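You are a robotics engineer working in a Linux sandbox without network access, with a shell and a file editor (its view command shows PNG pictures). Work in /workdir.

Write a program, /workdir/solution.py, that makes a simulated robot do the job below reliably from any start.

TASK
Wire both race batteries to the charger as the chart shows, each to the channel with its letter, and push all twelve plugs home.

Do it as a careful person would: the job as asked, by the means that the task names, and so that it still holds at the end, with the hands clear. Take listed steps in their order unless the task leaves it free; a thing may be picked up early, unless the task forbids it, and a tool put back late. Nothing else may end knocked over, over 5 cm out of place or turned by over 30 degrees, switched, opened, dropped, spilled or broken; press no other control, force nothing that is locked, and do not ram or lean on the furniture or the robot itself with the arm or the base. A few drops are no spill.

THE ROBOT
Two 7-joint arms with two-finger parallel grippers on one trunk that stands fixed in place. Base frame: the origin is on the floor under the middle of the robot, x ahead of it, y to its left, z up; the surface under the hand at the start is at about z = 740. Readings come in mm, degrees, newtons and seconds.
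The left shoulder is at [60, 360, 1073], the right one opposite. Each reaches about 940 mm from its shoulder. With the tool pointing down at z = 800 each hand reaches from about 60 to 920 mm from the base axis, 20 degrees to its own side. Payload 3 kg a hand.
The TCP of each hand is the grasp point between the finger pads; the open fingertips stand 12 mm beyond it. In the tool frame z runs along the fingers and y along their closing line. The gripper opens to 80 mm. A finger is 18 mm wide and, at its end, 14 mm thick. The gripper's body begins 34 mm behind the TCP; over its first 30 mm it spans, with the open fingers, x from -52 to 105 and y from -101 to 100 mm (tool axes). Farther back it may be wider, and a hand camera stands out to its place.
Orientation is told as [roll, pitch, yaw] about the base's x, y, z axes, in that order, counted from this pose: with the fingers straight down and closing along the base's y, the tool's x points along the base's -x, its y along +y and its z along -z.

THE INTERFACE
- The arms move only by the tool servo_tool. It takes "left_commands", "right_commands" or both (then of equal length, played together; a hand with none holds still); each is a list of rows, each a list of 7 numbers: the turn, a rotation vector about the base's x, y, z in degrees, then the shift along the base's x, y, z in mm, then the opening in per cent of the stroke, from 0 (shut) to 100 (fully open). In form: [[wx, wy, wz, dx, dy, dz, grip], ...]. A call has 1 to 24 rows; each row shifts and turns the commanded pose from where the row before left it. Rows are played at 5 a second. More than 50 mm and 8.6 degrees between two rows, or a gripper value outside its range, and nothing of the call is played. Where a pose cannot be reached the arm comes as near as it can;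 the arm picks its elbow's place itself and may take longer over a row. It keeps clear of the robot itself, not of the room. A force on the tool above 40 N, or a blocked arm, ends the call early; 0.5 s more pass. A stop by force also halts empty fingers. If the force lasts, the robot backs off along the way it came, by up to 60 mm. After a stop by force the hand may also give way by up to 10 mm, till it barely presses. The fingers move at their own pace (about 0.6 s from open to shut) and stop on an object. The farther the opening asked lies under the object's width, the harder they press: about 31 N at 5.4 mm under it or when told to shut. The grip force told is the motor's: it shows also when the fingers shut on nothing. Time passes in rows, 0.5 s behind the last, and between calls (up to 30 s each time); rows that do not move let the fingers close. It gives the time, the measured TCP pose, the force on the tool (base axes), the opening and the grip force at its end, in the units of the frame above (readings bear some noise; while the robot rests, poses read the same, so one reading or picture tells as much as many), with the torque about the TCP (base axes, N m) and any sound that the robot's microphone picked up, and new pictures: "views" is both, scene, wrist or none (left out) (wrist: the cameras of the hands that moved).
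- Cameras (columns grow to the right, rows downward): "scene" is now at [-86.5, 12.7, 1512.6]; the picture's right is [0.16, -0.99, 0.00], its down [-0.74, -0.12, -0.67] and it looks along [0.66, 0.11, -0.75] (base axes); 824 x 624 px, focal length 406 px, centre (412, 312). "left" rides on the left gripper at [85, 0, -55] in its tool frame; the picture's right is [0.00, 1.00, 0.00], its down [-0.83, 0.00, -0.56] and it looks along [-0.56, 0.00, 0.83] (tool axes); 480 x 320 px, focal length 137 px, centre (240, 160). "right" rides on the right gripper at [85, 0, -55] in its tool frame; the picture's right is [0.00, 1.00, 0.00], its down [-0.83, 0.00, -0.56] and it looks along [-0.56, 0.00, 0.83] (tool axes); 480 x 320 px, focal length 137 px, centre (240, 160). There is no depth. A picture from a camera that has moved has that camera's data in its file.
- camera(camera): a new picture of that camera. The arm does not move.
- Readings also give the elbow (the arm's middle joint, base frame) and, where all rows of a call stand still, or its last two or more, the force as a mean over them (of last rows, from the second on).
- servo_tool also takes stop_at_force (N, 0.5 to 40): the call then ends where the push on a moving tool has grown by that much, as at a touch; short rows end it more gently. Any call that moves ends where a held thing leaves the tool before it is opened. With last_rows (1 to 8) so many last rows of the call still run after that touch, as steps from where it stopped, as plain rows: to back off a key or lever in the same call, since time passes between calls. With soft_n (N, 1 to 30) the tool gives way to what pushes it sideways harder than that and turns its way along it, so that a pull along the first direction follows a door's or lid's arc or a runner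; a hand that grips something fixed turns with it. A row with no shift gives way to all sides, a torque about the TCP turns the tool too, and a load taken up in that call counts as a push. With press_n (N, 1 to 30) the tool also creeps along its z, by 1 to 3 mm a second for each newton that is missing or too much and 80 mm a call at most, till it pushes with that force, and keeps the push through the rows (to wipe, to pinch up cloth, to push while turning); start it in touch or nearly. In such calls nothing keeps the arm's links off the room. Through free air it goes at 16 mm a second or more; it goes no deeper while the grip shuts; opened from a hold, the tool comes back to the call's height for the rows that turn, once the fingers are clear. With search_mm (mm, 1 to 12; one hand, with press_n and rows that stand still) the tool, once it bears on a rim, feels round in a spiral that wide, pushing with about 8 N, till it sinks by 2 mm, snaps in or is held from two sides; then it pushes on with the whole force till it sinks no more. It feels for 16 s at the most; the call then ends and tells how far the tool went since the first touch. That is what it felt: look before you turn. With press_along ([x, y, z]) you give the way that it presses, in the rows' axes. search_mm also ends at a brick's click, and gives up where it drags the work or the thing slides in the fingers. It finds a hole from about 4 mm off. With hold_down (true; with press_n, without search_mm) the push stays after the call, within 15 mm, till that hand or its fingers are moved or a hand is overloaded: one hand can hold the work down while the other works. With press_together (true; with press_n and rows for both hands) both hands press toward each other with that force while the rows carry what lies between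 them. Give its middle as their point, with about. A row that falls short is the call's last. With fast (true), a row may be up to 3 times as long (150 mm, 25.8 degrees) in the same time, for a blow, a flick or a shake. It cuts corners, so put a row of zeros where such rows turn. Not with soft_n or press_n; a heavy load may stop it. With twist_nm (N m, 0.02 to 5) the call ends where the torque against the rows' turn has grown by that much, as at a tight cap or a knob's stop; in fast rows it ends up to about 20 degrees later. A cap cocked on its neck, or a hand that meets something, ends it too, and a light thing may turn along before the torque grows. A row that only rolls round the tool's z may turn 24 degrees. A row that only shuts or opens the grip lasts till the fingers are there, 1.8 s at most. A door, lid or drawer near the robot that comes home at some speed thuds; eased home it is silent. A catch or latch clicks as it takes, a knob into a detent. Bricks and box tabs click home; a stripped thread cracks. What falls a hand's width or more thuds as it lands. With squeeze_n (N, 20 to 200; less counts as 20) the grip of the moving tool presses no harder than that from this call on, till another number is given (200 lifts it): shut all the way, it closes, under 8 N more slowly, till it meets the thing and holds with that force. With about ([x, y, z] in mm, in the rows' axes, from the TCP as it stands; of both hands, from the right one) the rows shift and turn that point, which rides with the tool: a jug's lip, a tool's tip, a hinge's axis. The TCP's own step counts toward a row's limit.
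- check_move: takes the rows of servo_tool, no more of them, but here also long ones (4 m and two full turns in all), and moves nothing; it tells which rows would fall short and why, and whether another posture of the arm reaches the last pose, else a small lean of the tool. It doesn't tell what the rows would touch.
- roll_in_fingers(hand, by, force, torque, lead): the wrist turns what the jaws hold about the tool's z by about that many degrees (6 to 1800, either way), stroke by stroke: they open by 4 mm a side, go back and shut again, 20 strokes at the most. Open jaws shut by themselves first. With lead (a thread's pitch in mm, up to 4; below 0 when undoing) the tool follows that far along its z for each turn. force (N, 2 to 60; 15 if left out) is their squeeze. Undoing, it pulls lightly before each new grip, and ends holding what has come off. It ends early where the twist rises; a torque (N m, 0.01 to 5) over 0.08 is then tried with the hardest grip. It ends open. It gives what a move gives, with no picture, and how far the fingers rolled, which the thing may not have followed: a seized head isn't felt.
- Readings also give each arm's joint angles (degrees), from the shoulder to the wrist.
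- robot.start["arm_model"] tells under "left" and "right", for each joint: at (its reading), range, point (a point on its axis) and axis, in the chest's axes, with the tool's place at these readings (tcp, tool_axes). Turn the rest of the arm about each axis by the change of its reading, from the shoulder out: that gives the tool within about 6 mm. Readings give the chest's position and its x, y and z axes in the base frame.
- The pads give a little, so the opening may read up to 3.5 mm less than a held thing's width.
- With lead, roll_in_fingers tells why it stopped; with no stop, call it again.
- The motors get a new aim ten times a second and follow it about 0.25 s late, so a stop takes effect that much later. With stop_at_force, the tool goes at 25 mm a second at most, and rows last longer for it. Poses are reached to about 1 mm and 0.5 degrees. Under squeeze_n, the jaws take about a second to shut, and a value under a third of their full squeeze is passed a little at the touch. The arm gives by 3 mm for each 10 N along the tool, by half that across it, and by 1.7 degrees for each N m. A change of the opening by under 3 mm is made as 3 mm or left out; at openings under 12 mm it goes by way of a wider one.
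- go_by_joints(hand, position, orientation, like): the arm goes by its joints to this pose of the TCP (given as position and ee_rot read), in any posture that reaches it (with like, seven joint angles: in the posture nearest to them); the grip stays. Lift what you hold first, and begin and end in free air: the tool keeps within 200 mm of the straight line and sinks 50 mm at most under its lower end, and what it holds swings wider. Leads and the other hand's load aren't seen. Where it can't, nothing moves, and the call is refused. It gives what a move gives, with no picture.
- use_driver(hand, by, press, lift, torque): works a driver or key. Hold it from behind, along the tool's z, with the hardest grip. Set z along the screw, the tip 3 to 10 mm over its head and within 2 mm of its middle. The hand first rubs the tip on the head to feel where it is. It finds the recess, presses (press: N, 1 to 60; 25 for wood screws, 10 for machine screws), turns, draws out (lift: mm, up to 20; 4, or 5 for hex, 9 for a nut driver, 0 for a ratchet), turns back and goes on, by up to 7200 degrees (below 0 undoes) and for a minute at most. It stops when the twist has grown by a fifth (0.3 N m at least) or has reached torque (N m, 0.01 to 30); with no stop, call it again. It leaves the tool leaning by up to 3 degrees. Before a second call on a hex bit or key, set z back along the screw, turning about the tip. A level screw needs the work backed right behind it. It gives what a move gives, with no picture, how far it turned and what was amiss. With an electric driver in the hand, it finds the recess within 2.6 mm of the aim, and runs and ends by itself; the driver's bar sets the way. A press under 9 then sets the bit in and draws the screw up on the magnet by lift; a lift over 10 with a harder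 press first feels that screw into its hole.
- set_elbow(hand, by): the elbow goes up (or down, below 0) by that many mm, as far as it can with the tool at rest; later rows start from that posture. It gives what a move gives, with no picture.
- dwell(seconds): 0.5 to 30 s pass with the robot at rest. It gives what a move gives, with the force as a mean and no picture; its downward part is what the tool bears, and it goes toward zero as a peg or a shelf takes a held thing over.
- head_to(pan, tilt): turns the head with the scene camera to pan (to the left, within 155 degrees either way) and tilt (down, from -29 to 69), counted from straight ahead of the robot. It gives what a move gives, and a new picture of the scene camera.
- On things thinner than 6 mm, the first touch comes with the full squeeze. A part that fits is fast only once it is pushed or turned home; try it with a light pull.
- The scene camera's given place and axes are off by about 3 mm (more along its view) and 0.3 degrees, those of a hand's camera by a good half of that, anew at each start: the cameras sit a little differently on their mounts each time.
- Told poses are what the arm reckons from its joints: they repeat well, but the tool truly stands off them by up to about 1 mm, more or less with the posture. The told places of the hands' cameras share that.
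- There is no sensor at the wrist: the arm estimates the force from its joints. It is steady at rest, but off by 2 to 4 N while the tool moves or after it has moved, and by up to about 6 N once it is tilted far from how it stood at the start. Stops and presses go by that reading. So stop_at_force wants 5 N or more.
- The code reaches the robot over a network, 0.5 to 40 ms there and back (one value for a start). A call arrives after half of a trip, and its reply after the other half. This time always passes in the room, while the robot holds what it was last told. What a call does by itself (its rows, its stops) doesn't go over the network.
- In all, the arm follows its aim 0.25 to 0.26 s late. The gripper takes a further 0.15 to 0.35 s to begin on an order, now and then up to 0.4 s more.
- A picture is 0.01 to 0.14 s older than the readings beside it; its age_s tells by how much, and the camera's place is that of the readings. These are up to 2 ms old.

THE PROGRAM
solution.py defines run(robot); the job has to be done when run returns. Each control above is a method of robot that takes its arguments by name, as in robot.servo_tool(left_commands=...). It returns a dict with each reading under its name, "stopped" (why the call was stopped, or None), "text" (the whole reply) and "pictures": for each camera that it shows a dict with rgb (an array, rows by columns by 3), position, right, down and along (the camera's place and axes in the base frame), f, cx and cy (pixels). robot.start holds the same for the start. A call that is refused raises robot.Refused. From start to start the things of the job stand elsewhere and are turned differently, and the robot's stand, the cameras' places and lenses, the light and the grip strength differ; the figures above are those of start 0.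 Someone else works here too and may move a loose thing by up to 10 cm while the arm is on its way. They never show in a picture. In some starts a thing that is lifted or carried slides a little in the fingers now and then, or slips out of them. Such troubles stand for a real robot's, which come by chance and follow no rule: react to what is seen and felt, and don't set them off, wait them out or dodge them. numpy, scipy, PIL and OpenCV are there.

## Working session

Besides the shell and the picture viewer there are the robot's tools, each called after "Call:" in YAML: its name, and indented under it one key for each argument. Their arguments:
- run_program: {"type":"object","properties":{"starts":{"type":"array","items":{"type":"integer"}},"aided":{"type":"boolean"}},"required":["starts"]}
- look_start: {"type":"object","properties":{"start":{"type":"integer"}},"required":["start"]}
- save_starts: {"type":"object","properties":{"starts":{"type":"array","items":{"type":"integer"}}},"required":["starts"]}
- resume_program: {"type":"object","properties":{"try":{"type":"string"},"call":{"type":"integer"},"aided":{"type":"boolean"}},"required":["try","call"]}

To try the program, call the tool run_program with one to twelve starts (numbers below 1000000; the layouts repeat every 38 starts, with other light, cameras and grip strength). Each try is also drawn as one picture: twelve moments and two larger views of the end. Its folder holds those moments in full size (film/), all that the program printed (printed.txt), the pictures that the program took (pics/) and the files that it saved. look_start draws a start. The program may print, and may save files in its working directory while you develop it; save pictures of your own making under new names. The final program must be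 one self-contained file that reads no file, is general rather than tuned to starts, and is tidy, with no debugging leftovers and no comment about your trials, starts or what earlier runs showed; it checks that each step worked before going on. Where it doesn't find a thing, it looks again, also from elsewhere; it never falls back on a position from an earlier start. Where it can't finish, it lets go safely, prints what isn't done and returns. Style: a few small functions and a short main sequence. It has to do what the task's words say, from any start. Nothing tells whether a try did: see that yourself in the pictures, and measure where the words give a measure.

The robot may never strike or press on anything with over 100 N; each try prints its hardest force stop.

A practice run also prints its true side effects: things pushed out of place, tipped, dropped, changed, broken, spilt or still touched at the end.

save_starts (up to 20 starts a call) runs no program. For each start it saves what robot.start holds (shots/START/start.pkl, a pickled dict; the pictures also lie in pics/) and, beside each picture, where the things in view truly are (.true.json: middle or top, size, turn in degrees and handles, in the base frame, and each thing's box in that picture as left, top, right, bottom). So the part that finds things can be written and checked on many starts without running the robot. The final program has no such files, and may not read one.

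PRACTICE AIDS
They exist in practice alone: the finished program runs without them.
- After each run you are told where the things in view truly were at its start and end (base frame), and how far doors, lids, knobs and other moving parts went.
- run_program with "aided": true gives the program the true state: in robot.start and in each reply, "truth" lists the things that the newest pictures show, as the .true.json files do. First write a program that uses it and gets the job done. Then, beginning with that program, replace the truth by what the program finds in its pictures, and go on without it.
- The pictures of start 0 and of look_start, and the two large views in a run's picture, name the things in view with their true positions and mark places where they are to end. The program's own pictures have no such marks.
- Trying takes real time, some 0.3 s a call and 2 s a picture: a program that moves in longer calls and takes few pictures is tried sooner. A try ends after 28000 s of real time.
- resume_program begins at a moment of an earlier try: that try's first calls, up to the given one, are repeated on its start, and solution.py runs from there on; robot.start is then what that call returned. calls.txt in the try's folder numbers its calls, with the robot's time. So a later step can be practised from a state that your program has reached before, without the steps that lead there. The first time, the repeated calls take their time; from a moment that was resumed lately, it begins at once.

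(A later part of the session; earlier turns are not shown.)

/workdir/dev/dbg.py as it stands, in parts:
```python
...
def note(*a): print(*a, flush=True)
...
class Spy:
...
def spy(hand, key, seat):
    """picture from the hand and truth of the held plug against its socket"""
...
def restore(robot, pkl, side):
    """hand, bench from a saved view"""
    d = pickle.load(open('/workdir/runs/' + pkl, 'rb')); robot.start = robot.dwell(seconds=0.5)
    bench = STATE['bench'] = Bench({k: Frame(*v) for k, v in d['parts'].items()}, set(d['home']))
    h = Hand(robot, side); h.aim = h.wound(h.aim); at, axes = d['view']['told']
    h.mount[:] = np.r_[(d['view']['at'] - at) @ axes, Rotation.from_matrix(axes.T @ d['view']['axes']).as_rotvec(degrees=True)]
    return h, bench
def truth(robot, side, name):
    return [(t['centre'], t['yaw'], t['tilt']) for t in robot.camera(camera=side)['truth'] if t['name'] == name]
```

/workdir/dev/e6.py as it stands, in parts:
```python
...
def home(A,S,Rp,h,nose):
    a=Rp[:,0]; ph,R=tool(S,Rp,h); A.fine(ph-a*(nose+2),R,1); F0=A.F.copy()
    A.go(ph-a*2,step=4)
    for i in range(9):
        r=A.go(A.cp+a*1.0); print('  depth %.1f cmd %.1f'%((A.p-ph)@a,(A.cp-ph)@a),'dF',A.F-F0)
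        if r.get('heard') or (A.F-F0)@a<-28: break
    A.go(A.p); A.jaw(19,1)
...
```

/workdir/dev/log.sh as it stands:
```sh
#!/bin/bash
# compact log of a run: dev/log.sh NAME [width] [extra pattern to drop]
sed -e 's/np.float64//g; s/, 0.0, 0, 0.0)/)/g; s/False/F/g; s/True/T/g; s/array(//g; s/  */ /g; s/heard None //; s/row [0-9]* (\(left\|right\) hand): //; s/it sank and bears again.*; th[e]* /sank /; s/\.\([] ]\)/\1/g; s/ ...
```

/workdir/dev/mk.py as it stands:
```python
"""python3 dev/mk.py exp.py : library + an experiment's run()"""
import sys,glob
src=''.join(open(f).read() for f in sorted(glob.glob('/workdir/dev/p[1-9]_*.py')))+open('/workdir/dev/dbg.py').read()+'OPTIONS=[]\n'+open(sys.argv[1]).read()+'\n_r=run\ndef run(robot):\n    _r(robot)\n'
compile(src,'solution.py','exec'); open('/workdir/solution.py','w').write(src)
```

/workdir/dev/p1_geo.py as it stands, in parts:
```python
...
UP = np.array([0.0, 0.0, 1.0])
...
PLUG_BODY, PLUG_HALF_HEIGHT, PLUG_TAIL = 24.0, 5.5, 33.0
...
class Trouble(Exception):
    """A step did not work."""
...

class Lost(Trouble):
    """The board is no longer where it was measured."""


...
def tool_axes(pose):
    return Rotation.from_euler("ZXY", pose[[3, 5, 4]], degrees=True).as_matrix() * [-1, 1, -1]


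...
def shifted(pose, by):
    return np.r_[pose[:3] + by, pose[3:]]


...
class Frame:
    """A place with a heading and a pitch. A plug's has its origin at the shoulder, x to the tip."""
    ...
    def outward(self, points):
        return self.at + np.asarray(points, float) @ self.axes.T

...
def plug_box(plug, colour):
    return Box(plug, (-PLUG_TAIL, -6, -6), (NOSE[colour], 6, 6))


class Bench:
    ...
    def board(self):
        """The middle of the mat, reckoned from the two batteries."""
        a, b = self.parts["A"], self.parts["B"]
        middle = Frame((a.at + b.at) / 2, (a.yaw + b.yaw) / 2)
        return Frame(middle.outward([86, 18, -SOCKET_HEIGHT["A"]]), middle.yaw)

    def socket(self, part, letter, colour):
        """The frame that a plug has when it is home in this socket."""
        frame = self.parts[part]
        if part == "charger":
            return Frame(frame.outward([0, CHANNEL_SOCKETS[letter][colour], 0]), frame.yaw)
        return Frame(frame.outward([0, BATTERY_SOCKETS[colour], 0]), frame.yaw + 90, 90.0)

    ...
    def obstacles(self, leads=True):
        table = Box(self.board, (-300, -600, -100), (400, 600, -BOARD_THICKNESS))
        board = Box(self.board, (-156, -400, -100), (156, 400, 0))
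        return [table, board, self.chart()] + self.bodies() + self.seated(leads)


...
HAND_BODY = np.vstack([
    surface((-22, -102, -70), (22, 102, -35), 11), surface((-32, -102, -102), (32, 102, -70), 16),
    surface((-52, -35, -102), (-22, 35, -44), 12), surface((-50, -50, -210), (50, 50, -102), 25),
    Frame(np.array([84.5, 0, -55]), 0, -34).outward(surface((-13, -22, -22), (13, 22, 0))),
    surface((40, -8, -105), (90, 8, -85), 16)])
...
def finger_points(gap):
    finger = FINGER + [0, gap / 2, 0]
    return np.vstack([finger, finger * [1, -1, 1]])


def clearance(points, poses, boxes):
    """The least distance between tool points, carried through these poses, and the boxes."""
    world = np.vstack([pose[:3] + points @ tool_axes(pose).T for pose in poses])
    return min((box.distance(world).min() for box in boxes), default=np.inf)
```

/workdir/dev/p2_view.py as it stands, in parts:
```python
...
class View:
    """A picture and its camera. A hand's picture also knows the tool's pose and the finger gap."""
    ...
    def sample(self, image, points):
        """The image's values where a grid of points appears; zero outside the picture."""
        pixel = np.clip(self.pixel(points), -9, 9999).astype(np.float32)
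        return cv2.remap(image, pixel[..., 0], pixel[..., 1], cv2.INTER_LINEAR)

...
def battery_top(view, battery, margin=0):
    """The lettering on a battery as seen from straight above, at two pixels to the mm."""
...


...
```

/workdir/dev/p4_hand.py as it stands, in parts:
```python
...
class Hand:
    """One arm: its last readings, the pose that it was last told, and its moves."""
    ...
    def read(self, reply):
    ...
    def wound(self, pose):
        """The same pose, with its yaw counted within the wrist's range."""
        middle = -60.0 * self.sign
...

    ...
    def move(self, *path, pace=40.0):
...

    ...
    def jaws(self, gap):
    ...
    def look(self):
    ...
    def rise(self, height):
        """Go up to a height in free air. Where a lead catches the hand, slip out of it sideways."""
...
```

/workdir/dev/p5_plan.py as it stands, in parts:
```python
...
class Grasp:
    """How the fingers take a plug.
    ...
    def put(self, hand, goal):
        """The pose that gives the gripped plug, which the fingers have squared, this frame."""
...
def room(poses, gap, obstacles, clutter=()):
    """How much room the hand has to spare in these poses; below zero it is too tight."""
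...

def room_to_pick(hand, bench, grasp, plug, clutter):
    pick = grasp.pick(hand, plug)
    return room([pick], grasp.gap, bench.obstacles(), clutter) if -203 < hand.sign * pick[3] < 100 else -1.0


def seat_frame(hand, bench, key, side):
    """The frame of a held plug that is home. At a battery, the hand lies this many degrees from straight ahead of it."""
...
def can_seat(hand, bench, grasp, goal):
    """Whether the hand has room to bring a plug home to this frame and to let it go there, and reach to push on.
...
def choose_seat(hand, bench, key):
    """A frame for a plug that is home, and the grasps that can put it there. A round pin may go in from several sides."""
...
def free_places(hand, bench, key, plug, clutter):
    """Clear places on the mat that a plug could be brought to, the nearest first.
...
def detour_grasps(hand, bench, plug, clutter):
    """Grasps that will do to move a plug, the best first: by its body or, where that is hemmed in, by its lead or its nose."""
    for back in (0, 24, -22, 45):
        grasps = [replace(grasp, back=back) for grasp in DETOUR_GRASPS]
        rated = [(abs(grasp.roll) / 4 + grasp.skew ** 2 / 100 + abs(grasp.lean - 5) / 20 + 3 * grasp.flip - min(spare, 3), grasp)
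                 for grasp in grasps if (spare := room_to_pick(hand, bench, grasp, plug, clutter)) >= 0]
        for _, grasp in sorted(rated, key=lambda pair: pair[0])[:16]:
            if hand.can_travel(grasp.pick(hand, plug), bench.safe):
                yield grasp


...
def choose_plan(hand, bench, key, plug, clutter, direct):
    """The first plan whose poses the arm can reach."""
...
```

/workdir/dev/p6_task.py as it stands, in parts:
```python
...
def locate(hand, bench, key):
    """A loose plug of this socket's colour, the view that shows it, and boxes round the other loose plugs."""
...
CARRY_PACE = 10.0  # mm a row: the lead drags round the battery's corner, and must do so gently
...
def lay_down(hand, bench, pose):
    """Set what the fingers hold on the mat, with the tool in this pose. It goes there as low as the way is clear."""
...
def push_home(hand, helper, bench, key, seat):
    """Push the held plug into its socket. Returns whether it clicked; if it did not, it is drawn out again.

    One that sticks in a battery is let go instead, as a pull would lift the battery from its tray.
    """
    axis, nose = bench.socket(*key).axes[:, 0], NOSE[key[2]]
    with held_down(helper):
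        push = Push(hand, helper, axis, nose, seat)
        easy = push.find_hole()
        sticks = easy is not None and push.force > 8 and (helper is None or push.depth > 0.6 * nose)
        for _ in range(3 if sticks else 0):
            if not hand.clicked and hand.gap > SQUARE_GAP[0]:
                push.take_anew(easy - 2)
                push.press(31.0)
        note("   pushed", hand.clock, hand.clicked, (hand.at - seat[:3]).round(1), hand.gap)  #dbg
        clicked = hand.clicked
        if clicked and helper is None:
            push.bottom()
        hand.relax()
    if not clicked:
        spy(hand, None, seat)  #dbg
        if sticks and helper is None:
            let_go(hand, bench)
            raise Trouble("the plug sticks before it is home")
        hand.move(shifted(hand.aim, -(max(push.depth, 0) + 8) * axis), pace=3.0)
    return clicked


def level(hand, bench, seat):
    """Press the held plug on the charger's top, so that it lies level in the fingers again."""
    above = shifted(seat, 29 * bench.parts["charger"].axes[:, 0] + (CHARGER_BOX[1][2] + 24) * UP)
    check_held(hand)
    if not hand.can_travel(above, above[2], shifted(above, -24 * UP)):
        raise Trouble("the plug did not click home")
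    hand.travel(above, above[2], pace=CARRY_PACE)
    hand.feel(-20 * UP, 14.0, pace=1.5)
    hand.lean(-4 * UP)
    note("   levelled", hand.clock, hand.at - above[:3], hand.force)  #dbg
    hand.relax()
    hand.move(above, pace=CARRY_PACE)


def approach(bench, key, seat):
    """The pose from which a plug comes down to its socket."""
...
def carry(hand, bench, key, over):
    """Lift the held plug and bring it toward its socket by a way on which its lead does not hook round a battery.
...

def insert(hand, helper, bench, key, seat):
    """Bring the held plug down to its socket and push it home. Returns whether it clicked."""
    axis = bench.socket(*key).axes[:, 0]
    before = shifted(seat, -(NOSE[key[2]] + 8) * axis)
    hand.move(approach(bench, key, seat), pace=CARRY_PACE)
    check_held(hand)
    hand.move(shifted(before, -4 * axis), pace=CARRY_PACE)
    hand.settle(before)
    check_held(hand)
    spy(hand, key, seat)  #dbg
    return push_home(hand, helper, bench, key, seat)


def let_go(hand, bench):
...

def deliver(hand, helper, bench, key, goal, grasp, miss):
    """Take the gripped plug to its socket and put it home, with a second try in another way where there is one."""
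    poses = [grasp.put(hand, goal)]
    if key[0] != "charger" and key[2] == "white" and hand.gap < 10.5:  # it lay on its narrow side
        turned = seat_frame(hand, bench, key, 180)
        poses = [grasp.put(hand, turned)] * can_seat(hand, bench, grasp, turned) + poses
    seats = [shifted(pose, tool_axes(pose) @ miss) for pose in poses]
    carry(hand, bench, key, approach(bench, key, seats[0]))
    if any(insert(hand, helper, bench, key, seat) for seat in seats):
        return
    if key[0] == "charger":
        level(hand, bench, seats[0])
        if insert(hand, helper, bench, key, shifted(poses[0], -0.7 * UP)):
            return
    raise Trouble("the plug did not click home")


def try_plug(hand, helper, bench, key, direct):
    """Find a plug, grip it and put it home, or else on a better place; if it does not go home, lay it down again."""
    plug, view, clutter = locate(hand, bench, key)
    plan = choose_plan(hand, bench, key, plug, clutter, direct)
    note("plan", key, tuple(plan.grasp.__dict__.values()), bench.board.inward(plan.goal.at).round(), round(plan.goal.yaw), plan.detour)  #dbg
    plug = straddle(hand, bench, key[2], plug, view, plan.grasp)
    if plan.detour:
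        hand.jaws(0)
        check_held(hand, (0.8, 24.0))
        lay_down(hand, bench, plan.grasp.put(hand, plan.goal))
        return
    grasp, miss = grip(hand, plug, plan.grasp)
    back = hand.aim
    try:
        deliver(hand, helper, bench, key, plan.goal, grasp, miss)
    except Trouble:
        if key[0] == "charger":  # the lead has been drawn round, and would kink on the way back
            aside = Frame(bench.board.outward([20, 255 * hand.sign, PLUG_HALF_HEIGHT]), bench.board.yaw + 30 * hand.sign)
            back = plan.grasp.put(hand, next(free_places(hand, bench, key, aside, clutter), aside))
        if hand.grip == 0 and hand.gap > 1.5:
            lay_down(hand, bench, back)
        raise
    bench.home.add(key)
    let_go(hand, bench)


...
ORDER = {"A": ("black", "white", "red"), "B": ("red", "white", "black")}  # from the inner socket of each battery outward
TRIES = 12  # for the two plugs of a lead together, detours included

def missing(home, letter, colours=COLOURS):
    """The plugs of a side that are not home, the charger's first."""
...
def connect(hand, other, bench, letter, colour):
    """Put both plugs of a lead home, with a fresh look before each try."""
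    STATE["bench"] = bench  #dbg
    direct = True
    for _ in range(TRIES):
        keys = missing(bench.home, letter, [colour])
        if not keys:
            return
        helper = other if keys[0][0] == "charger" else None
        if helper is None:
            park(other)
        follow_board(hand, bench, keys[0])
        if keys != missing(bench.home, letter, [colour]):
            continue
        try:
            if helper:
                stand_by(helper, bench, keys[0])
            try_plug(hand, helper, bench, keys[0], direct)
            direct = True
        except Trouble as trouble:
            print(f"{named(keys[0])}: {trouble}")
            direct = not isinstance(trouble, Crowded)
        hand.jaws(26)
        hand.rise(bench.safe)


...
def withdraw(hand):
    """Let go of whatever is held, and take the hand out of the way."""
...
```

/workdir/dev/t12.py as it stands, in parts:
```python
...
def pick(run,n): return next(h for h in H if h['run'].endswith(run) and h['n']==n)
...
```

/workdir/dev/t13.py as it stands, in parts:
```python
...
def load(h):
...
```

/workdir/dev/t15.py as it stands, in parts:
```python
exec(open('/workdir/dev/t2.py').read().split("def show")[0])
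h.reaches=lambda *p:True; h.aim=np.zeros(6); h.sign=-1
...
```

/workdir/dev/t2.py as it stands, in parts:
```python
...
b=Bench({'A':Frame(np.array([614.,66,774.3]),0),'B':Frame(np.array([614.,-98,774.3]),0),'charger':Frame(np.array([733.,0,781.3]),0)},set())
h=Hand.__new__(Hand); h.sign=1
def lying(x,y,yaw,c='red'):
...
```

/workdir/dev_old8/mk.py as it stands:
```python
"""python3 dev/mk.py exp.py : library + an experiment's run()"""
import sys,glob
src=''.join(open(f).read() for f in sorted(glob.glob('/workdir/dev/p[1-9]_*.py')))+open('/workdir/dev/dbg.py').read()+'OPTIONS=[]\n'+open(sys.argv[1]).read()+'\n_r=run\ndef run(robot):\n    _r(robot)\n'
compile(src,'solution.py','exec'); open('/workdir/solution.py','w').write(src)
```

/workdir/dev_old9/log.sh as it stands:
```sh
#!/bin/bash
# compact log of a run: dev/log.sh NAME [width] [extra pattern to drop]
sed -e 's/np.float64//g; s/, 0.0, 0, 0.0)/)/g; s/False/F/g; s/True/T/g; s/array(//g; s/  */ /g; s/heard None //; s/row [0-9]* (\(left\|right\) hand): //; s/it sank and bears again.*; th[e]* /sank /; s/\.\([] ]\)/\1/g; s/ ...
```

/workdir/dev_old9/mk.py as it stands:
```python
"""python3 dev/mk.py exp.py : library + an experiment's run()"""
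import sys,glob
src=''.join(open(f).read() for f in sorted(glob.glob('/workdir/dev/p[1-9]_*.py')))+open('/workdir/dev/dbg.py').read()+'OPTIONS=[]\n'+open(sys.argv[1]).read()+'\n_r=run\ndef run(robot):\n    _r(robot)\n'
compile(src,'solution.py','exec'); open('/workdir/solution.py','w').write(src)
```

```bash
cd /workdir; python3 dev/sum.py '041_*'; dev/log.sh 041_start113 150 'peck\|lettering\|follow\|bottom' | awk '/plan \(.A., .A., .white/{f=1} f' | head -32; cat dev/t2.py | head -30
```

```text
041_start100: cb.+ Ab.R+ cw.+ Aw~ Aw..+ cr.+ Ar..R+ cr.+ Br~ Br.+ cw.+ Bw~ Bw.R+ cb.+ Bb~ Bb.R+ all twelve plugs are home
041_start101: cb.+ Ab~ Ab.+ cw.R+ Aw~ Aw.+ cr.+ Ar.+ cr.-L.-{not click home} cr.+ Br~{(gap 0.0 mm)} Br~ Br.+ cw.+ Bw~ Bw.+ cb.R+ Bb.+ all twelve plugs are home
041_start105: cbSLIP{on its way} cb.+ Ab.+ cw.+ Aw~ Aw.+ cr.+ Ar.+ cr.+ Br~ Br.+ cw.+ Bw~ Bw.+ cb.+ Bb.R+ all twelve plugs are home
041_start107: cb.+ Ab.+ cw.+ Aw~ Aw.+ cr.+ Ar.+ cr.+ Br~ Br.+ cw.+ Bw~ Bw.+ cb.+ Bb.+ all twelve plugs are home
041_start108: cb.+ Ab.+ cw.+ Aw~ Aw.+ crF40.+ Ar..R+ cr.+ Br~ Br.+ cw.+ Bw~ Bw.+ cb.+ Bb~ Bb.+ all twelve plugs are home
041_start109: cb.+ Ab~ Ab.+ cw.+ Aw~ Aw.+ cr.+ Ar.R+ cr.+ Br~ Br.+ cw.+ Bw~ Bw.+ cb.+ Bb~ Bb..R+ all twelve plugs are home
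041_start110: cb.+ Ab~ Ab.R+ cw.+ Aw~ Aw.+ cr.R+ Ar.+ cr.+ Br~ Br.+ cw.+ Bw~ Bw.+ cb.+ Bb~ Bb.+ all twelve plugs are home
041_start111: cb.+ Ab~ Ab.R+ cw.+ Aw~ Aw.+ cr.+ Ar.R+ cr.+ Br~ Br.+ cw.+ Bw~ Bw.+ cbSLIPSLIP.-SLIP{(gap 0.0 mm)}{cannot be gripped}x35 not home: black plug of channel B; black plug of battery B
041_start113: cb.+ Ab~ Ab.+ cw.+ Aw~ Aw~ Aw~ Aw~ Aw~ Aw.+ cr.+ Ar.+ cr.-{not click home} cr.+{cannot be gripped} Br~{(gap 0.0 mm)} Br~ Br~ Br{between the fingers} Br~ Br.+ cw.+ Bw~ Bw.+ cb.+ Bb~ Bb.R+ all twelve plugs are home
041_start93: cb.+ Ab~ Ab.R+ cw.+ Aw~ Aw.+ cr.+ Ar.+ cr.+ Br~ Br.+ cw.+ Bw~ Bw.+ cb.+ Bb~ Bb.+ all twelve plugs are home
041_start94: cb.+ Ab.+ cw.+ Aw~ Aw.+ cr.+ Ar.+ cr.+ Br~ Br.+ cw.+ Bw.+ cb.+ Bb~ Bb.+ all twelve plugs are home
041_start95: cb.+ Ab.R+ cw.+ Aw~ Aw.+ crF40.+ Ar.R+ cr.+ Br~ Br.+ cw.+ Bw~ Bw.+ cb.+ Bb~ Bb.+ all twelve plugs are home
plan ('A', 'A', 'white') (15, F, -8, -15, 0) [60 250 6] 39 T
 see#18 313.0 w 0.71 (6 155 9) h34 p16 e(-1 -1 0)
 lay down at 45
 see#20 339.6 r 0.95 (-70 215 5) h-90 e(1 -0 1) | r 0.89 (-112 215 5) h-90 e(1 -1 1) | w 0.97 (48 223 5) h47 e(0 -1 -0)
plan ('A', 'A', 'white') (0, F, 0, 0, 0) [70 250 6] 38 T
 see#21 347.9 w 0.81 (48 224 6) h47 p2 e(-0 -1 0)
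 lay down at 45
 see#23 373.4 r 0.89 (-112 215 6) h-89 e(0 -1 1) | r 0.95 (-70 215 5) h-90 e(0 -0 1) | w 0.94 (52 223 5) h46 e(0 -2 -0)
plan ('A', 'A', 'white') (0, F, 0, 0, 0) [70 250 6] 38 T
 see#24 381.7 w 0.81 (52 223 6) h45 p2 e(-0 -1 0)
 lay down at 45
 see#26 407.1 r 0.94 (-70 215 5) h-90 e(1 -0 1) | r 0.85 (-112 215 5) h-90 e(1 -0 1) | w 0.91 (54 224 5) h45 e(-0 -1 -0)
plan ('A', 'A', 'white') (0, F, 0, 0, 0) [80 250 6] 36 T
 see#27 415.4 w 0.81 (54 224 5) h46 e(-0 -1 -0)
 lay down at 45
 see#29 439.9 r 0.97 (-71 215 5) h-90 e(0 -0 1) | r 0.88 (-113 215 5) h-90 e(0 -0 1) | w 0.90 (61 226 5) h45 e(-0 -1 1)
plan ('A', 'A', 'white') (0, F, 0, 0, 0) [90 250 6] 35 T
 see#30 448.4 w 0.74 (62 226 5) h45 e(0 -1 0)
 lay down at 45
 see#32 474.4 r 0.88 (-112 215 5) h-90 e(1 -0 1) | r 0.94 (-70 215 5) h-89 e(1 -0 1) | w 0.79 (78 237 5) h47 e(0 -1 -0)
plan ('A', 'A', 'white') (30, F, 0.0, 5, 3) [-86 64 25] 90 F
 see#33 482.6 w 0.75 (78 238 5) h47 p2 e(0 -0 -0)
 gripped 491.3 11.2 [0.2 0 -0.1] 0
 held: [1 -0 0] tilt 3 yaw -3.0
 pushed 514.9 T [-0.1 0.5 -0.8] 11.0
 regrip 516.4 8.9 22
 see#36 551.2 r 0.97 (-70 215 6) h-90 e(1 -1 1) | r 0.87 (-112 215 5) h-90 e(1 -1 1)
plan ('charger', 'A', 'red') (0, F) [31 92 32] 0 F
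 see#37 555.9 r 0.99 (-113 215 5) h-89 p-1 e(0 -1 0)
 gripped 562.0 11.2 [0.4 0 0.5] 0
 held: [0 0 0] tilt 90 yaw -90.0
 pushed 587.9 T [-0.6 -0.3 -0.1] 11.2
exec(open('/workdir/dev/off.py').read())
for f in ('p4_hand','p5_plan'): exec(open(f'/workdir/dev/{f}.py').read())
b=Bench({'A':Frame(np.array([614.,66,774.3]),0),'B':Frame(np.array([614.,-98,774.3]),0),'charger':Frame(np.array([733.,0,781.3]),0)},set())
h=Hand.__new__(Hand); h.sign=1
def lying(x,y,yaw,c='red'):
    return Frame(Frame(b.board.outward([x,y,5.5]),yaw).outward([9.5,0,0]),yaw)
def show(key,x,y,yaw,clutter=[]):
    t=time.time(); p=next(plans(h,b,key,lying(x,y,yaw),[plug_box(lying(*c),'red') for c in clutter],90,True),None)
    print(key,x,y,yaw,'->',p and (tuple(p.grasp.__dict__.values()),b.board.inward(p.goal[:3]).round(),p.goal[3:].round(),p.detour),'%.2f'%(time.time()-t))
if __name__=='__main__':
  L=[(-112,215,-90),(-70,215,-90),(74,215,-90),(116,215,-90)]; R=[(x,-y,90) for x,y,_ in L]
  b.home|={('charger','A','white')}
  for c in [(7,198,11),(2,187,31),(13,201,10),(-6,203,74),(45,200,25),(20,185,5)]: show(('A','A','white'),*c,L)
  b.home|={('A','A','white'),('charger','A','black')}
  for c in [(74,204,14),(109,205,8),(10,205,10),(38,143,-4)]: show(('A','A','black'),*c,L[:2])
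  b.home|={('A','A','black'),('charger','A','red')}
  for c in [(-34,186,18),(-41,199,27),(-20,223,24)]: show(('A','A','red'),*c)
  b.home|={('A','A','red'),('charger','B','red')}; h.sign=-1
  for c in [(23,-193,-9),(17,-192,-10),(-7,-197,-13)]: show(('B','B','red'),*c,R)
  b.home|={('B','B','red'),('charger','B','white')}
  for c in [(60,-207,-12),(70,-191,-8),(10,-205,-10),(140,-170,0)]: show(('B','B','white'),*c,R[:2])
  b.home|={('B','B','white'),('charger','B','black')}
  for c in [(-35,-202,-26),(-31,-184,-10)]: show(('B','B','black'),*c)
```

```bash
cd /workdir; cat > dev/t16.py <<'E'
exec(open('/workdir/dev/t2.py').read().split("def show")[0])
h.reaches=lambda *p:True; h.aim=np.zeros(6); h.sign=1
b.home|={('charger','A','black'),('A','A','black'),('charger','A','white')}
key=('A','A','white')
goal,seating=choose_seat(h,b,key); print([tuple(g.__dict__.values()) for g in seating])
clutter=[plug_box(lying(-70,215,-90),'red'),plug_box(lying(-112,215,-90),'red')]
names=['table','board','chart','batA','trayA','batB','trayB','charger','chock']+[k[0][0]+k[1]+k[2][0]+s for k in b.home for s in ('','~')]
obs=b.obstacles()
plug=lying(54,226,46)
for g in seating:
  for skew in (0,-10,10,-20,20):
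    g=replace(g,skew=skew); p=g.pick(h,plug)
    print(tuple(g.__dict__.values()),'fingers',[(n,round(c,1)) for n,o in zip(names,obs) if (c:=clearance(finger_points(g.gap),[p],[o]))<0.3],'body',[(n,round(c,1)) for n,o in zip(names,obs) if (c:=clearance(HAND_BODY,[p],[o]))<5], round(clearance(HAND_BODY,[p],clutter),1))
E
python3 dev/t16.py; grep -n "unreachable" runs/041_start113/printed.txt | head; grep -h "plan ('A', 'A', 'white').* False" runs/041_*/printed.txt | sed 's/np.float64//g' | cut -c1-90
```

```text
[(30, False, 0.0, 0.0, 3)]
(30, False, 0.0, 0, 3) fingers [] body [('charger', np.float64(1.1))] 35.0
(30, False, 0.0, -10, 3) fingers [] body [('batA', np.float64(1.2)), ('charger', np.float64(-0.8))] 19.9
(30, False, 0.0, 10, 3) fingers [] body [('charger', np.float64(3.5))] 25.2
(30, False, 0.0, -20, 3) fingers [] body [('batA', np.float64(0.1)), ('charger', np.float64(-2.0))] 1.5
(30, False, 0.0, 20, 3) fingers [] body [('chock', np.float64(-0.4))] 24.2
261:   unreachable right hand would fall short: row 2, 3, 4 (row 2: the arm is stretched; short by 9.0 mm and 0.0 degrees; no cle
plan ('A', 'A', 'white') (15, False, -8, -15, 0) [ 60. 250.   6.] 38 True
plan ('A', 'A', 'white') (30, False, 0.0, 15, 3) [-86.  64.  25.] 89 False
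plan ('A', 'A', 'white') (15, False, -8, -15, 0) [ 60. 250.   6.] 38 True
plan ('A', 'A', 'white') (30, False, 0.0, 15, 3) [-86.  64.  25.] 89 False
plan ('A', 'A', 'white') (15, False, -8, -15, 0) [ 60. 250.   6.] 39 True
plan ('A', 'A', 'white') (30, False, 0.0, 15, 3) [-86.  64.  25.] 90 False
plan ('A', 'A', 'white') (15, False, -8, -15, 0) [ 60. 250.   6.] 39 True
plan ('A', 'A', 'white') (30, False, 0.0, 15, 3) [-86.  64.  25.] 90 False
plan ('A', 'A', 'white') (15, False, -8, -15, 0) [ 60. 250.   6.] 40 True
plan ('A', 'A', 'white') (30, False, 0.0, 15, 3) [-86.  64.  25.] 91 False
plan ('A', 'A', 'white') (15, False, -8, -15, 0) [ 60. 250.   6.] 39 True
plan ('A', 'A', 'white') (30, False, 0.0, 15, 3) [-86.  64.  25.] 90 False
plan ('A', 'A', 'white') (15, False, -8, -15, 0) [ 60. 250.   6.] 38 True
plan ('A', 'A', 'white') (30, False, 0.0, 20, 3) [-86.  64.  25.] 89 False
plan ('A', 'A', 'white') (15, False, -8, -15, 0) [ 60. 250.   6.] 38 True
plan ('A', 'A', 'white') (30, False, 0.0, 15, 3) [-86.  64.  25.] 89 False
plan ('A', 'A', 'white') (15, False, -8, -15, 0) [ 60. 250.   6.] 39 True
plan ('A', 'A', 'white') (0, False, 0, 0, 0) [ 70. 250.   6.] 38 True
plan ('A', 'A', 'white') (0, False, 0, 0, 0) [ 70. 250.   6.] 38 True
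plan ('A', 'A', 'white') (0, False, 0, 0, 0) [ 80. 250.   6.] 36 True
plan ('A', 'A', 'white') (0, False, 0, 0, 0) [ 90. 250.   6.] 35 True
plan ('A', 'A', 'white') (30, False, 0.0, 5, 3) [-86.  64.  25.] 90 False
plan ('A', 'A', 'white') (15, False, -8, -15, 0) [ 60. 250.   6.] 39 True
plan ('A', 'A', 'white') (30, False, 0.0, 15, 3) [-86.  64.  25.] 90 False
plan ('A', 'A', 'white') (15, False, -8, -15, 0) [ 60. 250.   6.] 39 True
plan ('A', 'A', 'white') (30, False, 0.0, 15, 3) [-86.  64.  25.] 90 False
plan ('A', 'A', 'white') (15, False, -8, -15, 0) [ 60. 250.   6.] 39 True
plan ('A', 'A', 'white') (30, False, 0.0, 15, 3) [-86.  64.  25.] 90 False
```

```bash
cd /workdir; python3 - <<'E'
import re
def sub(f,a,b):
    s=open(f).read(); assert s.count(a)==1,(f,a,s.count(a)); open(f,'w').write(s.replace(a,b))
sub('dev/p1_geo.py','''class Lost(Trouble):''','''class Slid(Trouble):
    """A plug has slid in the fingers."""


class Lost(Trouble):''')
s=open('dev/p3_plug.py').read()
s+='''

def droops(view, plug):
    """Whether the back of a held plug shows below the place that this frame gives it, as after it has slid in the fingers."""
    def shades(drops):
        grid = plug.outward([[(-PLUG_BODY, y, -PLUG_HALF_HEIGHT - drop) for y in (-8.5, -4, 0, 4, 8.5)] for drop in drops])
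        return np.log(view.sample(view.rgb, grid) + 12)

    own = np.median(shades(np.arange(-4, -1, 0.5))[:, 1:4], axis=(0, 1))
    unlike = np.linalg.norm(shades(np.arange(2, 5.6, 0.5)) - own, axis=-1)
    note("   droop %.2f" % (np.median(unlike[:, 1:4].max(1)) / np.median(unlike[:, [0, 4]].mean(1))))  #dbg
    return np.median(unlike[:, 1:4].max(1)) < 0.7 * np.median(unlike[:, [0, 4]].mean(1))
'''
open('dev/p3_plug.py','w').write(s)
f='dev/p6_task.py'
sub(f,'''def insert(hand, helper, bench, key, seat):
    """Bring the held plug down to its socket and push it home. Returns whether it clicked."""
''','''def line_up(hand, bench, key, seat):
    """Bring the held plug down in front of its socket."""
''')
sub(f,'''    spy(hand, key, seat)  #dbg
    return push_home(hand, helper, bench, key, seat)
''','''    spy(hand, key, seat)  #dbg
''')
sub(f,'''def deliver(hand, helper, bench, key, goal, grasp, miss):
    """Take the gripped plug to its socket and put it home, with a second try in another way where there is one."""
    poses = [grasp.put(hand, goal)]
    if key[0] != "charger" and key[2] == "white" and hand.gap < 10.5:  # it lay on its narrow side
        turned = seat_frame(hand, bench, key, 180)
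        poses = [grasp.put(hand, turned)] * can_seat(hand, bench, grasp, turned) + poses
    seats = [shifted(pose, tool_axes(pose) @ miss) for pose in poses]
    carry(hand, bench, key, approach(bench, key, seats[0]))
    if any(insert(hand, helper, bench, key, seat) for seat in seats):
        return
    if key[0] == "charger":
        level(hand, bench, seats[0])
        if insert(hand, helper, bench, key, shifted(poses[0], -0.7 * UP)):
            return
    raise Trouble("the plug did not click home")


def try_plug(hand, helper, bench, key, direct):
    """Find a plug, grip it and put it home, or else on a better place; if it does not go home, lay it down again."""
    plug, view, clutter = locate(hand, bench, key)
    plan = choose_plan(hand, bench, key, plug, clutter, direct)
''','''def deliver(hand, helper, bench, key, goal, grasp, miss, wary):
    """Take the gripped plug to its socket and put it home, with a second try in another way where there is one.

    If wary, it is not pushed while it looks to have slid in the fingers.
    """
    goals = [goal]
    if key[0] != "charger" and key[2] == "white" and hand.gap < 10.5:  # it lay on its narrow side
        turned = seat_frame(hand, bench, key, 180)
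        goals = [turned] * can_seat(hand, bench, grasp, turned) + goals
    poses = [grasp.put(hand, goal) for goal in goals]
    seats = [shifted(pose, tool_axes(pose) @ miss) for pose in poses]
    carry(hand, bench, key, approach(bench, key, seats[0]))
    for goal, seat in zip(goals, seats):
        line_up(hand, bench, key, seat)
        slid = wary and droops(hand.look(), replace(goal, at=goal.at + hand.at - seat[:3]))
        if not slid and push_home(hand, helper, bench, key, seat):
            return
    if key[0] == "charger" and level(hand, bench, seats[0]):
        seat = shifted(poses[0], -0.7 * UP)
        line_up(hand, bench, key, seat)
        if push_home(hand, helper, bench, key, seat):
            return
    raise Slid("the plug has slid in the fingers") if slid else Trouble("the plug did not click home")


def try_plug(hand, helper, bench, key, last):
    """Find a plug, grip it and put it home, or else on a better place; if it does not go home, lay it down again.

    Last is the trouble that ended the try before, if any.
    """
    plug, view, clutter = locate(hand, bench, key)
    plan = choose_plan(hand, bench, key, plug, clutter, direct=not isinstance(last, Crowded))
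''')
sub(f,'''deliver(hand, helper, bench, key, plan.goal, grasp, miss)
''','''deliver(hand, helper, bench, key, plan.goal, grasp, miss, wary=not isinstance(last, Slid))
''')
sub(f,'''    """Press the held plug on the charger's top, so that it lies level in the fingers again."""''','''    """Press the held plug on the charger's top, so that it lies level in the fingers again. Returns whether that is in reach."""''')
sub(f,'''shifted(above, -24 * UP)):
        raise Trouble("the plug did not click home")
''','''shifted(above, -24 * UP)):
        return False
''')
sub(f,'''    hand.move(above, pace=CARRY_PACE)

''','''    hand.move(above, pace=CARRY_PACE)
    return True

''')
sub(f,'''    direct = True
    for _ in range(TRIES):''','''    last = None
    for _ in range(TRIES):''')
sub(f,'''keys[0], direct)
            direct = True
''','''keys[0], last)
            last = None
''')
sub(f,'''            direct = not isinstance(trouble, Crowded)
''','''            last = trouble
''')
sub(f,'TRIES = 12','TRIES = 16')
sub(f,'push.depth > 0.6 * nose)','push.depth > 5)')
f='dev/p5_plan.py'
sub(f,'''def room_to_pick(hand, bench, grasp, plug, clutter):
    pick = grasp.pick(hand, plug)
    return room([pick], grasp.gap, bench.obstacles(), clutter)''','''def room_to_pick(hand, bench, grasp, plug, clutter, leads=True):
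    pick = grasp.pick(hand, plug)
    return room([pick], grasp.gap, bench.obstacles(leads), clutter)''')
sub(f,'''where that is hemmed in, by its lead or its nose."""
    for back in (0, 24, -22, 45):''','''where that is hemmed in, by its lead or its nose.

    At a pinch, the hand may bend the leads of other plugs aside.
    """
    for leads, back in itertools.product((True, False), (0, 24, -22, 45)):''')
sub(f,'''for grasp in grasps if (spare := room_to_pick(hand, bench, grasp, plug, clutter)) >= 0]''','''for grasp in grasps if (spare := room_to_pick(hand, bench, grasp, plug, clutter, leads)) >= 0]''')
E
python3 dev/t15.py | tail -1; grep -n "" runs/041_start111/printed.txt | awk -F: '/plan \(.charger., .B., .black/{f=1} f' | grep -v ' step' | head -24 | cut -c1-200
```

```text
[(15, False, 0, 0, 24), (15, False, 8, 0, 24), (15, False, 0, -15, 24), (15, False, -8, 0, 24)]
367:plan ('charger', 'B', 'black') (0, False, 0.0, 0, 0.0) [ 31. -60.  32.] 0 False
368:  see#56 897.9 b 1.01 (-113 -215 5) h90 p0 e(0 -1 -0)
369:   gripped 903.8 11.3 [0.8 0.  0. ] 0
370:  see#57 912.7 
371:   held: truth-want [ 1.  0. -8.] tilt 113 yaw -90.0
372:   hold 918.2 [ 6.3  0.4 23.5]
385:  ! right 932.9 heard None row 1 (right hand): the held thing left the tool; the commanded pose is no [ 717.4 -181.1  787.8] [-0.7  0.7 -1.4]
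386:  ! left 932.9 heard None row 1 (right hand): the held thing left the tool; the commanded pose is no [770.1 -53.7 821.9] [1.9 0.7 2.3]
387:   peck 932.9 (0, 0) touch 3.9 easy 4.8 depth 16.0 force 1
388:   pushed 932.9 False [ 2.   0.5 -0.3] 0.0
389:  ! right 933.3 heard None row 1 (right hand): the held thing left the tool; the commanded pose is no [ 717.3 -181.1  787.8] [-0.8  0.8 -1.4]
390:  see#58 933.3 
391:   held: truth-want [-15.   6. -25.] tilt 90 yaw -93.0
392:black plug of channel B: the fingers do not hold the plug squarely (gap 0.0 mm)
393:   lettering 0.48 [ 0.5 -0.5]
394:follow 945.2 1 [ 0.3 -0.2  0. ] -0.0
395:  see#59 945.2 
396:  see#60 951.3 b 0.93 (44 -173 5) h-13 p0 e(-1 -1 -1) | b 0.56 (9 -54 5) h-3 p-0 e(1 -1 -1)
397:black plug of channel B: the plug lies where it cannot be gripped
398:   lettering 0.50 [ 0.5 -0.5]
399:follow 960.4 1 [ 0.4 -0.3  0. ] -0.0
400:  see#61 960.4 
401:  see#62 966.5 b 0.88 (44 -173 5) h-13 p0 e(-1 -1 -1) | b 0.56 (10 -55 6) h-5 p-0 e(2 -1 -1)
402:black plug of channel B: the plug lies where it cannot be gripped
```

```bash
cd /workdir; grep -n "camera" runs/041_start111/calls.txt | awk -F: '{print $2 $3}' | awk '{print}' | grep -E " 9[0-6][0-9]\.[0-9]" | head -12; head -3 runs/041_start111/calls.txt | cut -c1-150; grep -n "" runs/041_start113/printed.txt | awk -F: '/plan \(.charger., .B., .red/{f=1} f' | head -40 | cut -c1-130
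```

```text
806 912.7 s camera
832 934.8 s camera
838 945.2 s camera
844 951.3 s camera
851 960.4 s camera
857 966.5 s camera
1 1.3 s servo_tool
2 4.0 s servo_tool
3 5.3 s servo_tool
239:plan ('charger', 'B', 'red') (0, False, 0.0, 0, 0.0) [ 31. -28.  32.] 1 False
240:  see#46 698.3 r 0.79 (-16 -216 5) h91 p-1 e(0 -1 -0)
241:   gripped 704.1 11.2 [0.4 0.  0. ] 0
242:  see#47 717.5 
243:   held: truth-want [0. 0. 0.] tilt 94 yaw -89.0
244:   hold 723.4 [ 2.7 -2.9 22.3]
245:     step [-19.2  -0.1   0.8] [0.  0.  0.6] [ 0.2 -2.1 20.6]
246:     step [-17.   -0.1   0.5] [ 0.1 -0.4  0.8] [-1.8  0.1 22.7]
247:     step [-15.2  -0.2   0.6] [-0.3 -0.5  0.4] [-1.4 -0.1 22.2]
248:     step [-13.9  -0.5   0.5] [-2.3 -0.8 -1.8] [ 2.3 -4.6 17.9]
249:     step [-12.3  -1.1  -1.3] [-3.6 -1.5 -5.8] [ 1.4 -3.7 18.9]
250:     step [-10.3  -1.   -1.3] [-5.7 -3.  -2.9] [-2.6  0.3 22.6]
251:     step [-8.1 -1.1 -1.2] [-6.2 -3.2 -2. ] [-2.   0.4 22.8]
252:     step [-7.  -1.2 -0.9] [-9.  -3.4 -2.4] [-2.  -0.4 21.4]
253:     step [-7.  -1.2 -0.8] [-11.   -2.2  -2.6] [ 0.  -1.8 20.3]
254:     step [-6.8 -1.1 -0.8] [-16.8  -3.8   1.5] [ 0.  -0.9 20.7]
255:     step [-6.1 -1.  -1.1] [-15.9  -4.5  -2.7] [ 3.9 -4.9 16.6]
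256:     step [-5.8 -0.9 -1.1] [-24.7  -6.4   4.5] [-1.3  0.3 21.9]
257:   peck 733.9 (0, 0) touch 3.7 easy 7.0 depth 8.2 force 25
258:   pushed 733.9 False [-5.8 -0.9 -1.1] 11.2
259:  see#48 734.6 
260:   held: truth-want [0. 0. 0.] tilt 94 yaw -89.0
261:   unreachable right hand would fall short: row 2, 3, 4 (row 2: the arm is stretched; short by 9.0 mm and 0.0 degrees; no cle
262:   lay down at 90
263:red plug of channel B: the plug did not click home
264:   lettering 0.85 [0.5 0. ]
265:follow 757.8 5 [-0.1 -0.3  0. ] -0.0
266:  see#49 757.8 
267:  see#50 764.0 r 0.88 (5 -147 5) h32 p0 e(-0 -1 0) | r 1.15 (-7 -254 6) h-46 p-0 e(-0 0 -1) | b 0.96 (-72 -216 6) h91 p-0 e(0 
268:plan ('charger', 'B', 'red') (7, False, 0.0, 0, 0.0) [ 31. -28.  32.] 1 False
269:  see#51 770.8 r 0.95 (5 -146 4) h32 p-1 e(-0 -0 -1)
270:   gripped 776.8 11.2 [-0.1  0.   0.3] 0
271:  see#52 787.0 
272:   held: truth-want [1. 1. 0.] tilt 90 yaw -89.0
273:   hold 792.8 [ 1.  -3.8 19.8]
274:     step [-18.9  -0.5   0.5] [ 0.2  0.3 -0.5] [ 1.3 -3.3 19.5]
275:     step [-17.5  -0.8   0.4] [-0.1  0.4 -0.7] [-0.7 -1.3 21.6]
276:     step [-15.2  -0.3   0.2] [-0.2  0.1  0.5] [ 1.2 -3.5 19.4]
277:     step [-13.2  -0.1   0.4] [-2.  -0.7  0.3] [ 2.5 -4.  18.6]
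278:     step [-12.1  -1.1  -0.1] [-2.4 -1.8 -0.6] [-0.4 -1.3 21.1]
```

```bash
cd /workdir; grep "camera" runs/041_start113/calls.txt | grep -E " 7[01][0-9]\.[0-9]"; cat >> dev/dbg.py <<'E'
def lettering(bench, pkl, letter):
    d = pickle.load(open('/workdir/runs/' + pkl, 'rb')); v = View.__new__(View); v.__dict__.update(d['view']); v.rgb = v.rgb.astype('f4')
    bench.lettering = battery_top(v, Frame(*d['parts'][letter]))
E
cat > dev/e13.py <<'E'
def run(robot):
    global carry
    robot = Spy(robot)
    h, bench = restore(robot, '041_start111/see057.pkl', 'right'); h.grip = 0
    lettering(bench, '041_start111/see054.pkl', 'B')
    helper = Hand(robot, 'left'); helper.grip = 0; helper.aim = helper.wound(helper.aim)
    key = ('charger', 'B', 'black'); goal = bench.socket(*key)
    keep, carry = carry, lambda *a: None
    deliver(h, helper, bench, key, goal, Grasp(0), np.array([0.8, 0, 0]), True)
    bench.home.add(key); let_go(h, bench); carry = keep
    print(truth(robot, 'right', 'black plug'))
E
python3 dev/mk.py dev/e13.py; grep -n "see#5[3-6]" -B1 runs/041_start111/printed.txt | cut -c1-80
```

```text
599 717.5 s camera
332-   gripped 837.8 11.3 [-0.3  0.   0.3] 0
333:  see#53 846.9 
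--
364-follow 885.1 1 [ 0.2 -0.1  0. ] -0.0
365:  see#54 885.1 
366:  see#55 893.4 b 0.94 (-113 -215 6) h90 p0 e(1 -1 0) | b 0.95 (-71 -215 6) h
367-plan ('charger', 'B', 'black') (0, False, 0.0, 0, 0.0) [ 31. -60.  32.] 0 Fa
368:  see#56 897.9 b 1.01 (-113 -215 5) h90 p0 e(0 -1 -0)
```

Call:
resume_program:
  try: "041_start111"
  call: 806
  aided: true

```text
start 111: the program crashed; ended at 955 s after 45 calls; force stops 0; side effects: duo minus lead b x is still touched; duo plus lead b is still touched; picture: runs/042_start111/film.png
truly, at the start (base frame, mm): red lead middle [609.0, 189.0, 752.0]; red plug middle [587.0, 95.0, 754.0], turned 179.0 degrees; red plug middle [629.0, 95.0, 754.0], turned 179.0 degrees; white lead middle [707.0, 188.0, 752.0]; white plug middle [685.0, 97.0, 754.0], turned 179.0 degrees; white plug middle [727.0, 97.0, 754.0], turned 179.0 degrees; black lead middle [805.0, 187.0, 752.0]; black plug middle [783.0, 93.0, 754.0], turned 179.0 degrees; black plug middle [825.0, 93.0, 754.0], turned 179.0 degrees; black lead middle [603.0, -428.0, 752.0]; black plug middle [583.0, -334.0, 754.0], turned -1.0 degrees; black plug middle [625.0, -334.0, 754.0], turned -1.0 degrees; red lead middle [701.0, -429.0, 752.0]; red plug middle [681.0, -335.0, 754.0], turned -1.0 degrees; red plug middle [723.0, -335.0, 754.0], turned -1.0 degrees; white lead middle [799.0, -430.0, 752.0]
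truly, at the end (base frame, mm): red lead middle [605.0, -41.0, 790.0]; red plug middle [721.0, -29.0, 781.0], turned -90.0 degrees; red plug middle [614.0, -23.0, 784.0], turned -3.0 degrees; white lead middle [605.0, -75.0, 790.0]; white plug middle [718.0, -92.0, 781.0], turned -95.0 degrees; white plug middle [614.0, -55.0, 787.0], turned -2.0 degrees; black lead middle [641.0, -122.0, 788.0]; black plug middle [722.0, -61.0, 781.0], turned -90.0 degrees; black plug middle [614.0, -87.0, 784.0], turned 0.0 degrees; black lead middle [628.0, -252.0, 791.0]; black plug middle [696.0, -180.0, 771.0], turned -91.0 degrees; black plug middle [713.0, -314.0, 755.0], turned -107.0 degrees; red lead middle [605.0, -147.0, 799.0]; red plug middle [720.0, -149.0, 781.0], turned -90.0 degrees; red plug middle [613.0, -189.0, 784.0], turned 177.0 degrees; white lead middle [604.0, -204.0, 789.0]
  see#1 918.2 
   held: truth-want [ 1.  0. -7.] tilt 113 yaw -90.0
   droop 0.27
   levelled 926.1 [  1.    0.5 -10.2] [0.3 0.6 6.4]
  see#2 932.4 
   held: truth-want [ 0.  1. -7.] tilt 93 yaw -91.0
   hold 938.0 [10.7 -2.7 18.7]
     step [-18.7   0.2   0.5] [0.3 0.1 0.5] [ 7.6 -0.1 22. ]
     step [-16.7   0.3  -0.1] [0.2 0.1 1. ] [ 8.4 -0.6 21.5]
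     step [-14.8   0.2   0.3] [0.  0.5 0.3] [ 7.   0.7 22.6]
     step [-13.4   0.5   0.2] [-2.5  0.3  1.1] [ 7.1  0.9 23.1]
     step [-13.1   0.6   0.2] [-9.3 -1.1  2.3] [ 9.2 -0.9 20.8]
     step [-12.9   0.7   0. ] [-12.2  -1.4   1. ] [10.5 -3.1 17.9]
     step [-12.8   0.6   0.1] [-15.9  -1.6   3.5] [ 8.7 -0.8 20.7]
     step [-12.4   0.6  -0.5] [-19.6  -0.6   4.1] [ 9.7 -1.8 19.7]
     step [-12.1   0.7  -0.9] [-19.1  -1.7   3.7] [ 5.7  2.4 23. ]
     step [-11.5   0.8  -1.6] [-20.5  -0.6   2.5] [ 7.6  0.  21.8]
     step [-11.    0.7  -2. ] [-19.5  -0.4  -1.7] [11.2 -4.7 17.1]
     step [-9.9  0.7 -2.5] [-23.5  -1.    0.6] [ 8.2 -1.6 20.7]
   peck 950.9 (0, 0) touch 0.9 easy 1.0 depth 4.1 force 23
   pushed 950.9 False [-9.9  0.7 -2.5] 10.8
  see#3 951.6 
   held: truth-want [-2.  1. -7.] tilt 99 yaw -91.0
Traceback (most recent call last):
  File "solution.py", line 1429, in run
    _r(robot)
    ~~^^^^^^^
  File "solution.py", line 1423, in run
    deliver(h, helper, bench, key, goal, Grasp(0), np.array([0.8, 0, 0]), True)
    ~~~~~~~^^^^^^^^^^^^^^^^^^^^^^^^^^^^^^^^^^^^^^^^^^^^^^^^^^^^^^^^^^^^^^^^^^^^
  File "solution.py", line 1229, in deliver
    raise Slid("the plug has slid in the fingers") if slid else Trouble("the plug did not click home")
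<run_path>.Slid: the plug has slid in the fingers
```

```bash
cd /workdir; python3 - <<'E'
def sub(f,a,b):
    s=open(f).read(); assert s.count(a)==1,(f,a,s.count(a)); open(f,'w').write(s.replace(a,b))
f='dev/p6_task.py'
sub(f,'''        slid = wary and droops(hand.look(), replace(goal, at=goal.at + hand.at - seat[:3]))
        if not slid and push_home(hand, helper, bench, key, seat):
''','''        if wary and droops(hand.look(), replace(goal, at=goal.at + hand.at - seat[:3])):
            raise Slid("the plug has slid in the fingers")
        if push_home(hand, helper, bench, key, seat):
''')
sub(f,'''    raise Slid("the plug has slid in the fingers") if slid else Trouble("the plug did not click home")''','''    raise Trouble("the plug did not click home")''')
E
cat > dev/e13.py <<'E'
def run(robot):
    global carry
    robot = Spy(robot)
    h, bench = restore(robot, '041_start111/see057.pkl', 'right'); h.grip = 0
    lettering(bench, '041_start111/see054.pkl', 'B')
    helper = Hand(robot, 'left'); helper.grip = 0; helper.aim = helper.wound(helper.aim)
    key = ('charger', 'B', 'black'); goal = bench.socket(*key)
    keep, carry = carry, lambda *a: None
    try:
        deliver(h, helper, bench, key, goal, Grasp(0), np.array([0.8, 0, 0]), True)
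    except Trouble as t:
        print(t); carry = keep
        aside = Frame(bench.board.outward([20, 255 * h.sign, PLUG_HALF_HEIGHT]), bench.board.yaw + 30 * h.sign)
        lay_down(h, bench, Grasp(0).put(h, next(free_places(h, bench, key, aside, []), aside)))
    h.jaws(26); h.rise(bench.safe)
    connect(h, helper, bench, 'B', 'black')
    withdraw(helper); withdraw(h)
    print(missing(bench.home, 'B'), ' ' * 1500)
E
python3 dev/mk.py dev/e13.py
```

```text
(no output)
```

Call:
resume_program:
  try: "041_start111"
  call: 806
  aided: true

```text
start 111: the program ran to its end; ended at 1495 s after 562 calls; force stops 0; side effects: none; picture: runs/043_start111/film.png
truly, at the start (base frame, mm): red lead middle [609.0, 189.0, 752.0]; red plug middle [587.0, 95.0, 754.0], turned 179.0 degrees; red plug middle [629.0, 95.0, 754.0], turned 179.0 degrees; white lead middle [707.0, 188.0, 752.0]; white plug middle [685.0, 97.0, 754.0], turned 179.0 degrees; white plug middle [727.0, 97.0, 754.0], turned 179.0 degrees; black lead middle [805.0, 187.0, 752.0]; black plug middle [783.0, 93.0, 754.0], turned 179.0 degrees; black plug middle [825.0, 93.0, 754.0], turned 179.0 degrees; black lead middle [603.0, -428.0, 752.0]; black plug middle [583.0, -334.0, 754.0], turned -1.0 degrees; black plug middle [625.0, -334.0, 754.0], turned -1.0 degrees; red lead middle [701.0, -429.0, 752.0]; red plug middle [681.0, -335.0, 754.0], turned -1.0 degrees; red plug middle [723.0, -335.0, 754.0], turned -1.0 degrees; white lead middle [799.0, -430.0, 752.0]
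truly, at the end (base frame, mm): red lead middle [605.0, -41.0, 790.0]; red plug middle [721.0, -29.0, 781.0], turned -90.0 degrees; red plug middle [614.0, -23.0, 784.0], turned -4.0 degrees; white lead middle [604.0, -75.0, 790.0]; white plug middle [717.0, -92.0, 781.0], turned -95.0 degrees; white plug middle [614.0, -55.0, 787.0], turned -2.0 degrees; black lead middle [641.0, -122.0, 788.0]; black plug middle [721.0, -61.0, 781.0], turned -90.0 degrees; black plug middle [613.0, -87.0, 784.0], turned 0.0 degrees; black lead middle [618.0, -220.0, 790.0]; black plug middle [609.0, -279.0, 779.0], turned 139.0 degrees; red lead middle [606.0, -146.0, 801.0]; red plug middle [612.0, -188.0, 783.0], turned 177.0 degrees; white lead middle [605.0, -202.0, 789.0]; white plug middle [717.0, -213.0, 781.0], turned -91.0 degrees; white plug middle [612.0, -219.0, 787.0], turned 180.0 degrees
1.6 
  see#56 1416.1 
  see#57 1421.7 b 0.65 (-86 -161 6) h-131 p0 e(2 -3 -25)
plan ('B', 'B', 'black') (0, True, 0, 15, -22) [ -60. -220.    6.] -64 True
  see#58 1429.8 b 0.00 (-87 -159 19) h-132 p-15 e(1 -1 -12)
black plug of battery B: the plug is not where it was seen
   lettering 0.42 [0.5 0.5]
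follow 1439.2 1 [ 0.1 -0.1  0. ] 0.0
  see#59 1439.2 
  see#60 1443.7 
  see#61 1449.5 b 0.69 (-88 -162 6) h-129 p-0 e(1 -3 -25)
plan ('B', 'B', 'black') (0, True, 0, 15, -22) [ -60. -220.    6.] -64 True
  see#62 1457.8 b 0.00 (-89 -159 21) h-128 p-10 e(-0 -1 -9)
black plug of battery B: the plug is not where it was seen
   lettering 0.40 [0.5 0.5]
follow 1467.1 1 [ 0.  -0.1  0. ] -0.0
  see#63 1467.1 
  see#64 1471.5 
  see#65 1477.5 b 0.69 (-87 -161 6) h-130 p-0 e(1 -3 -25)
plan ('B', 'B', 'black') (0, True, 0, 15, -22) [ -60. -220.    6.] -64 True
  see#66 1485.8 b 0.00 (-88 -159 21) h-130 p-9 e(0 -1 -9)
black plug of battery B: the plug is not where it was seen
[('B', 'B', 'black')]
```

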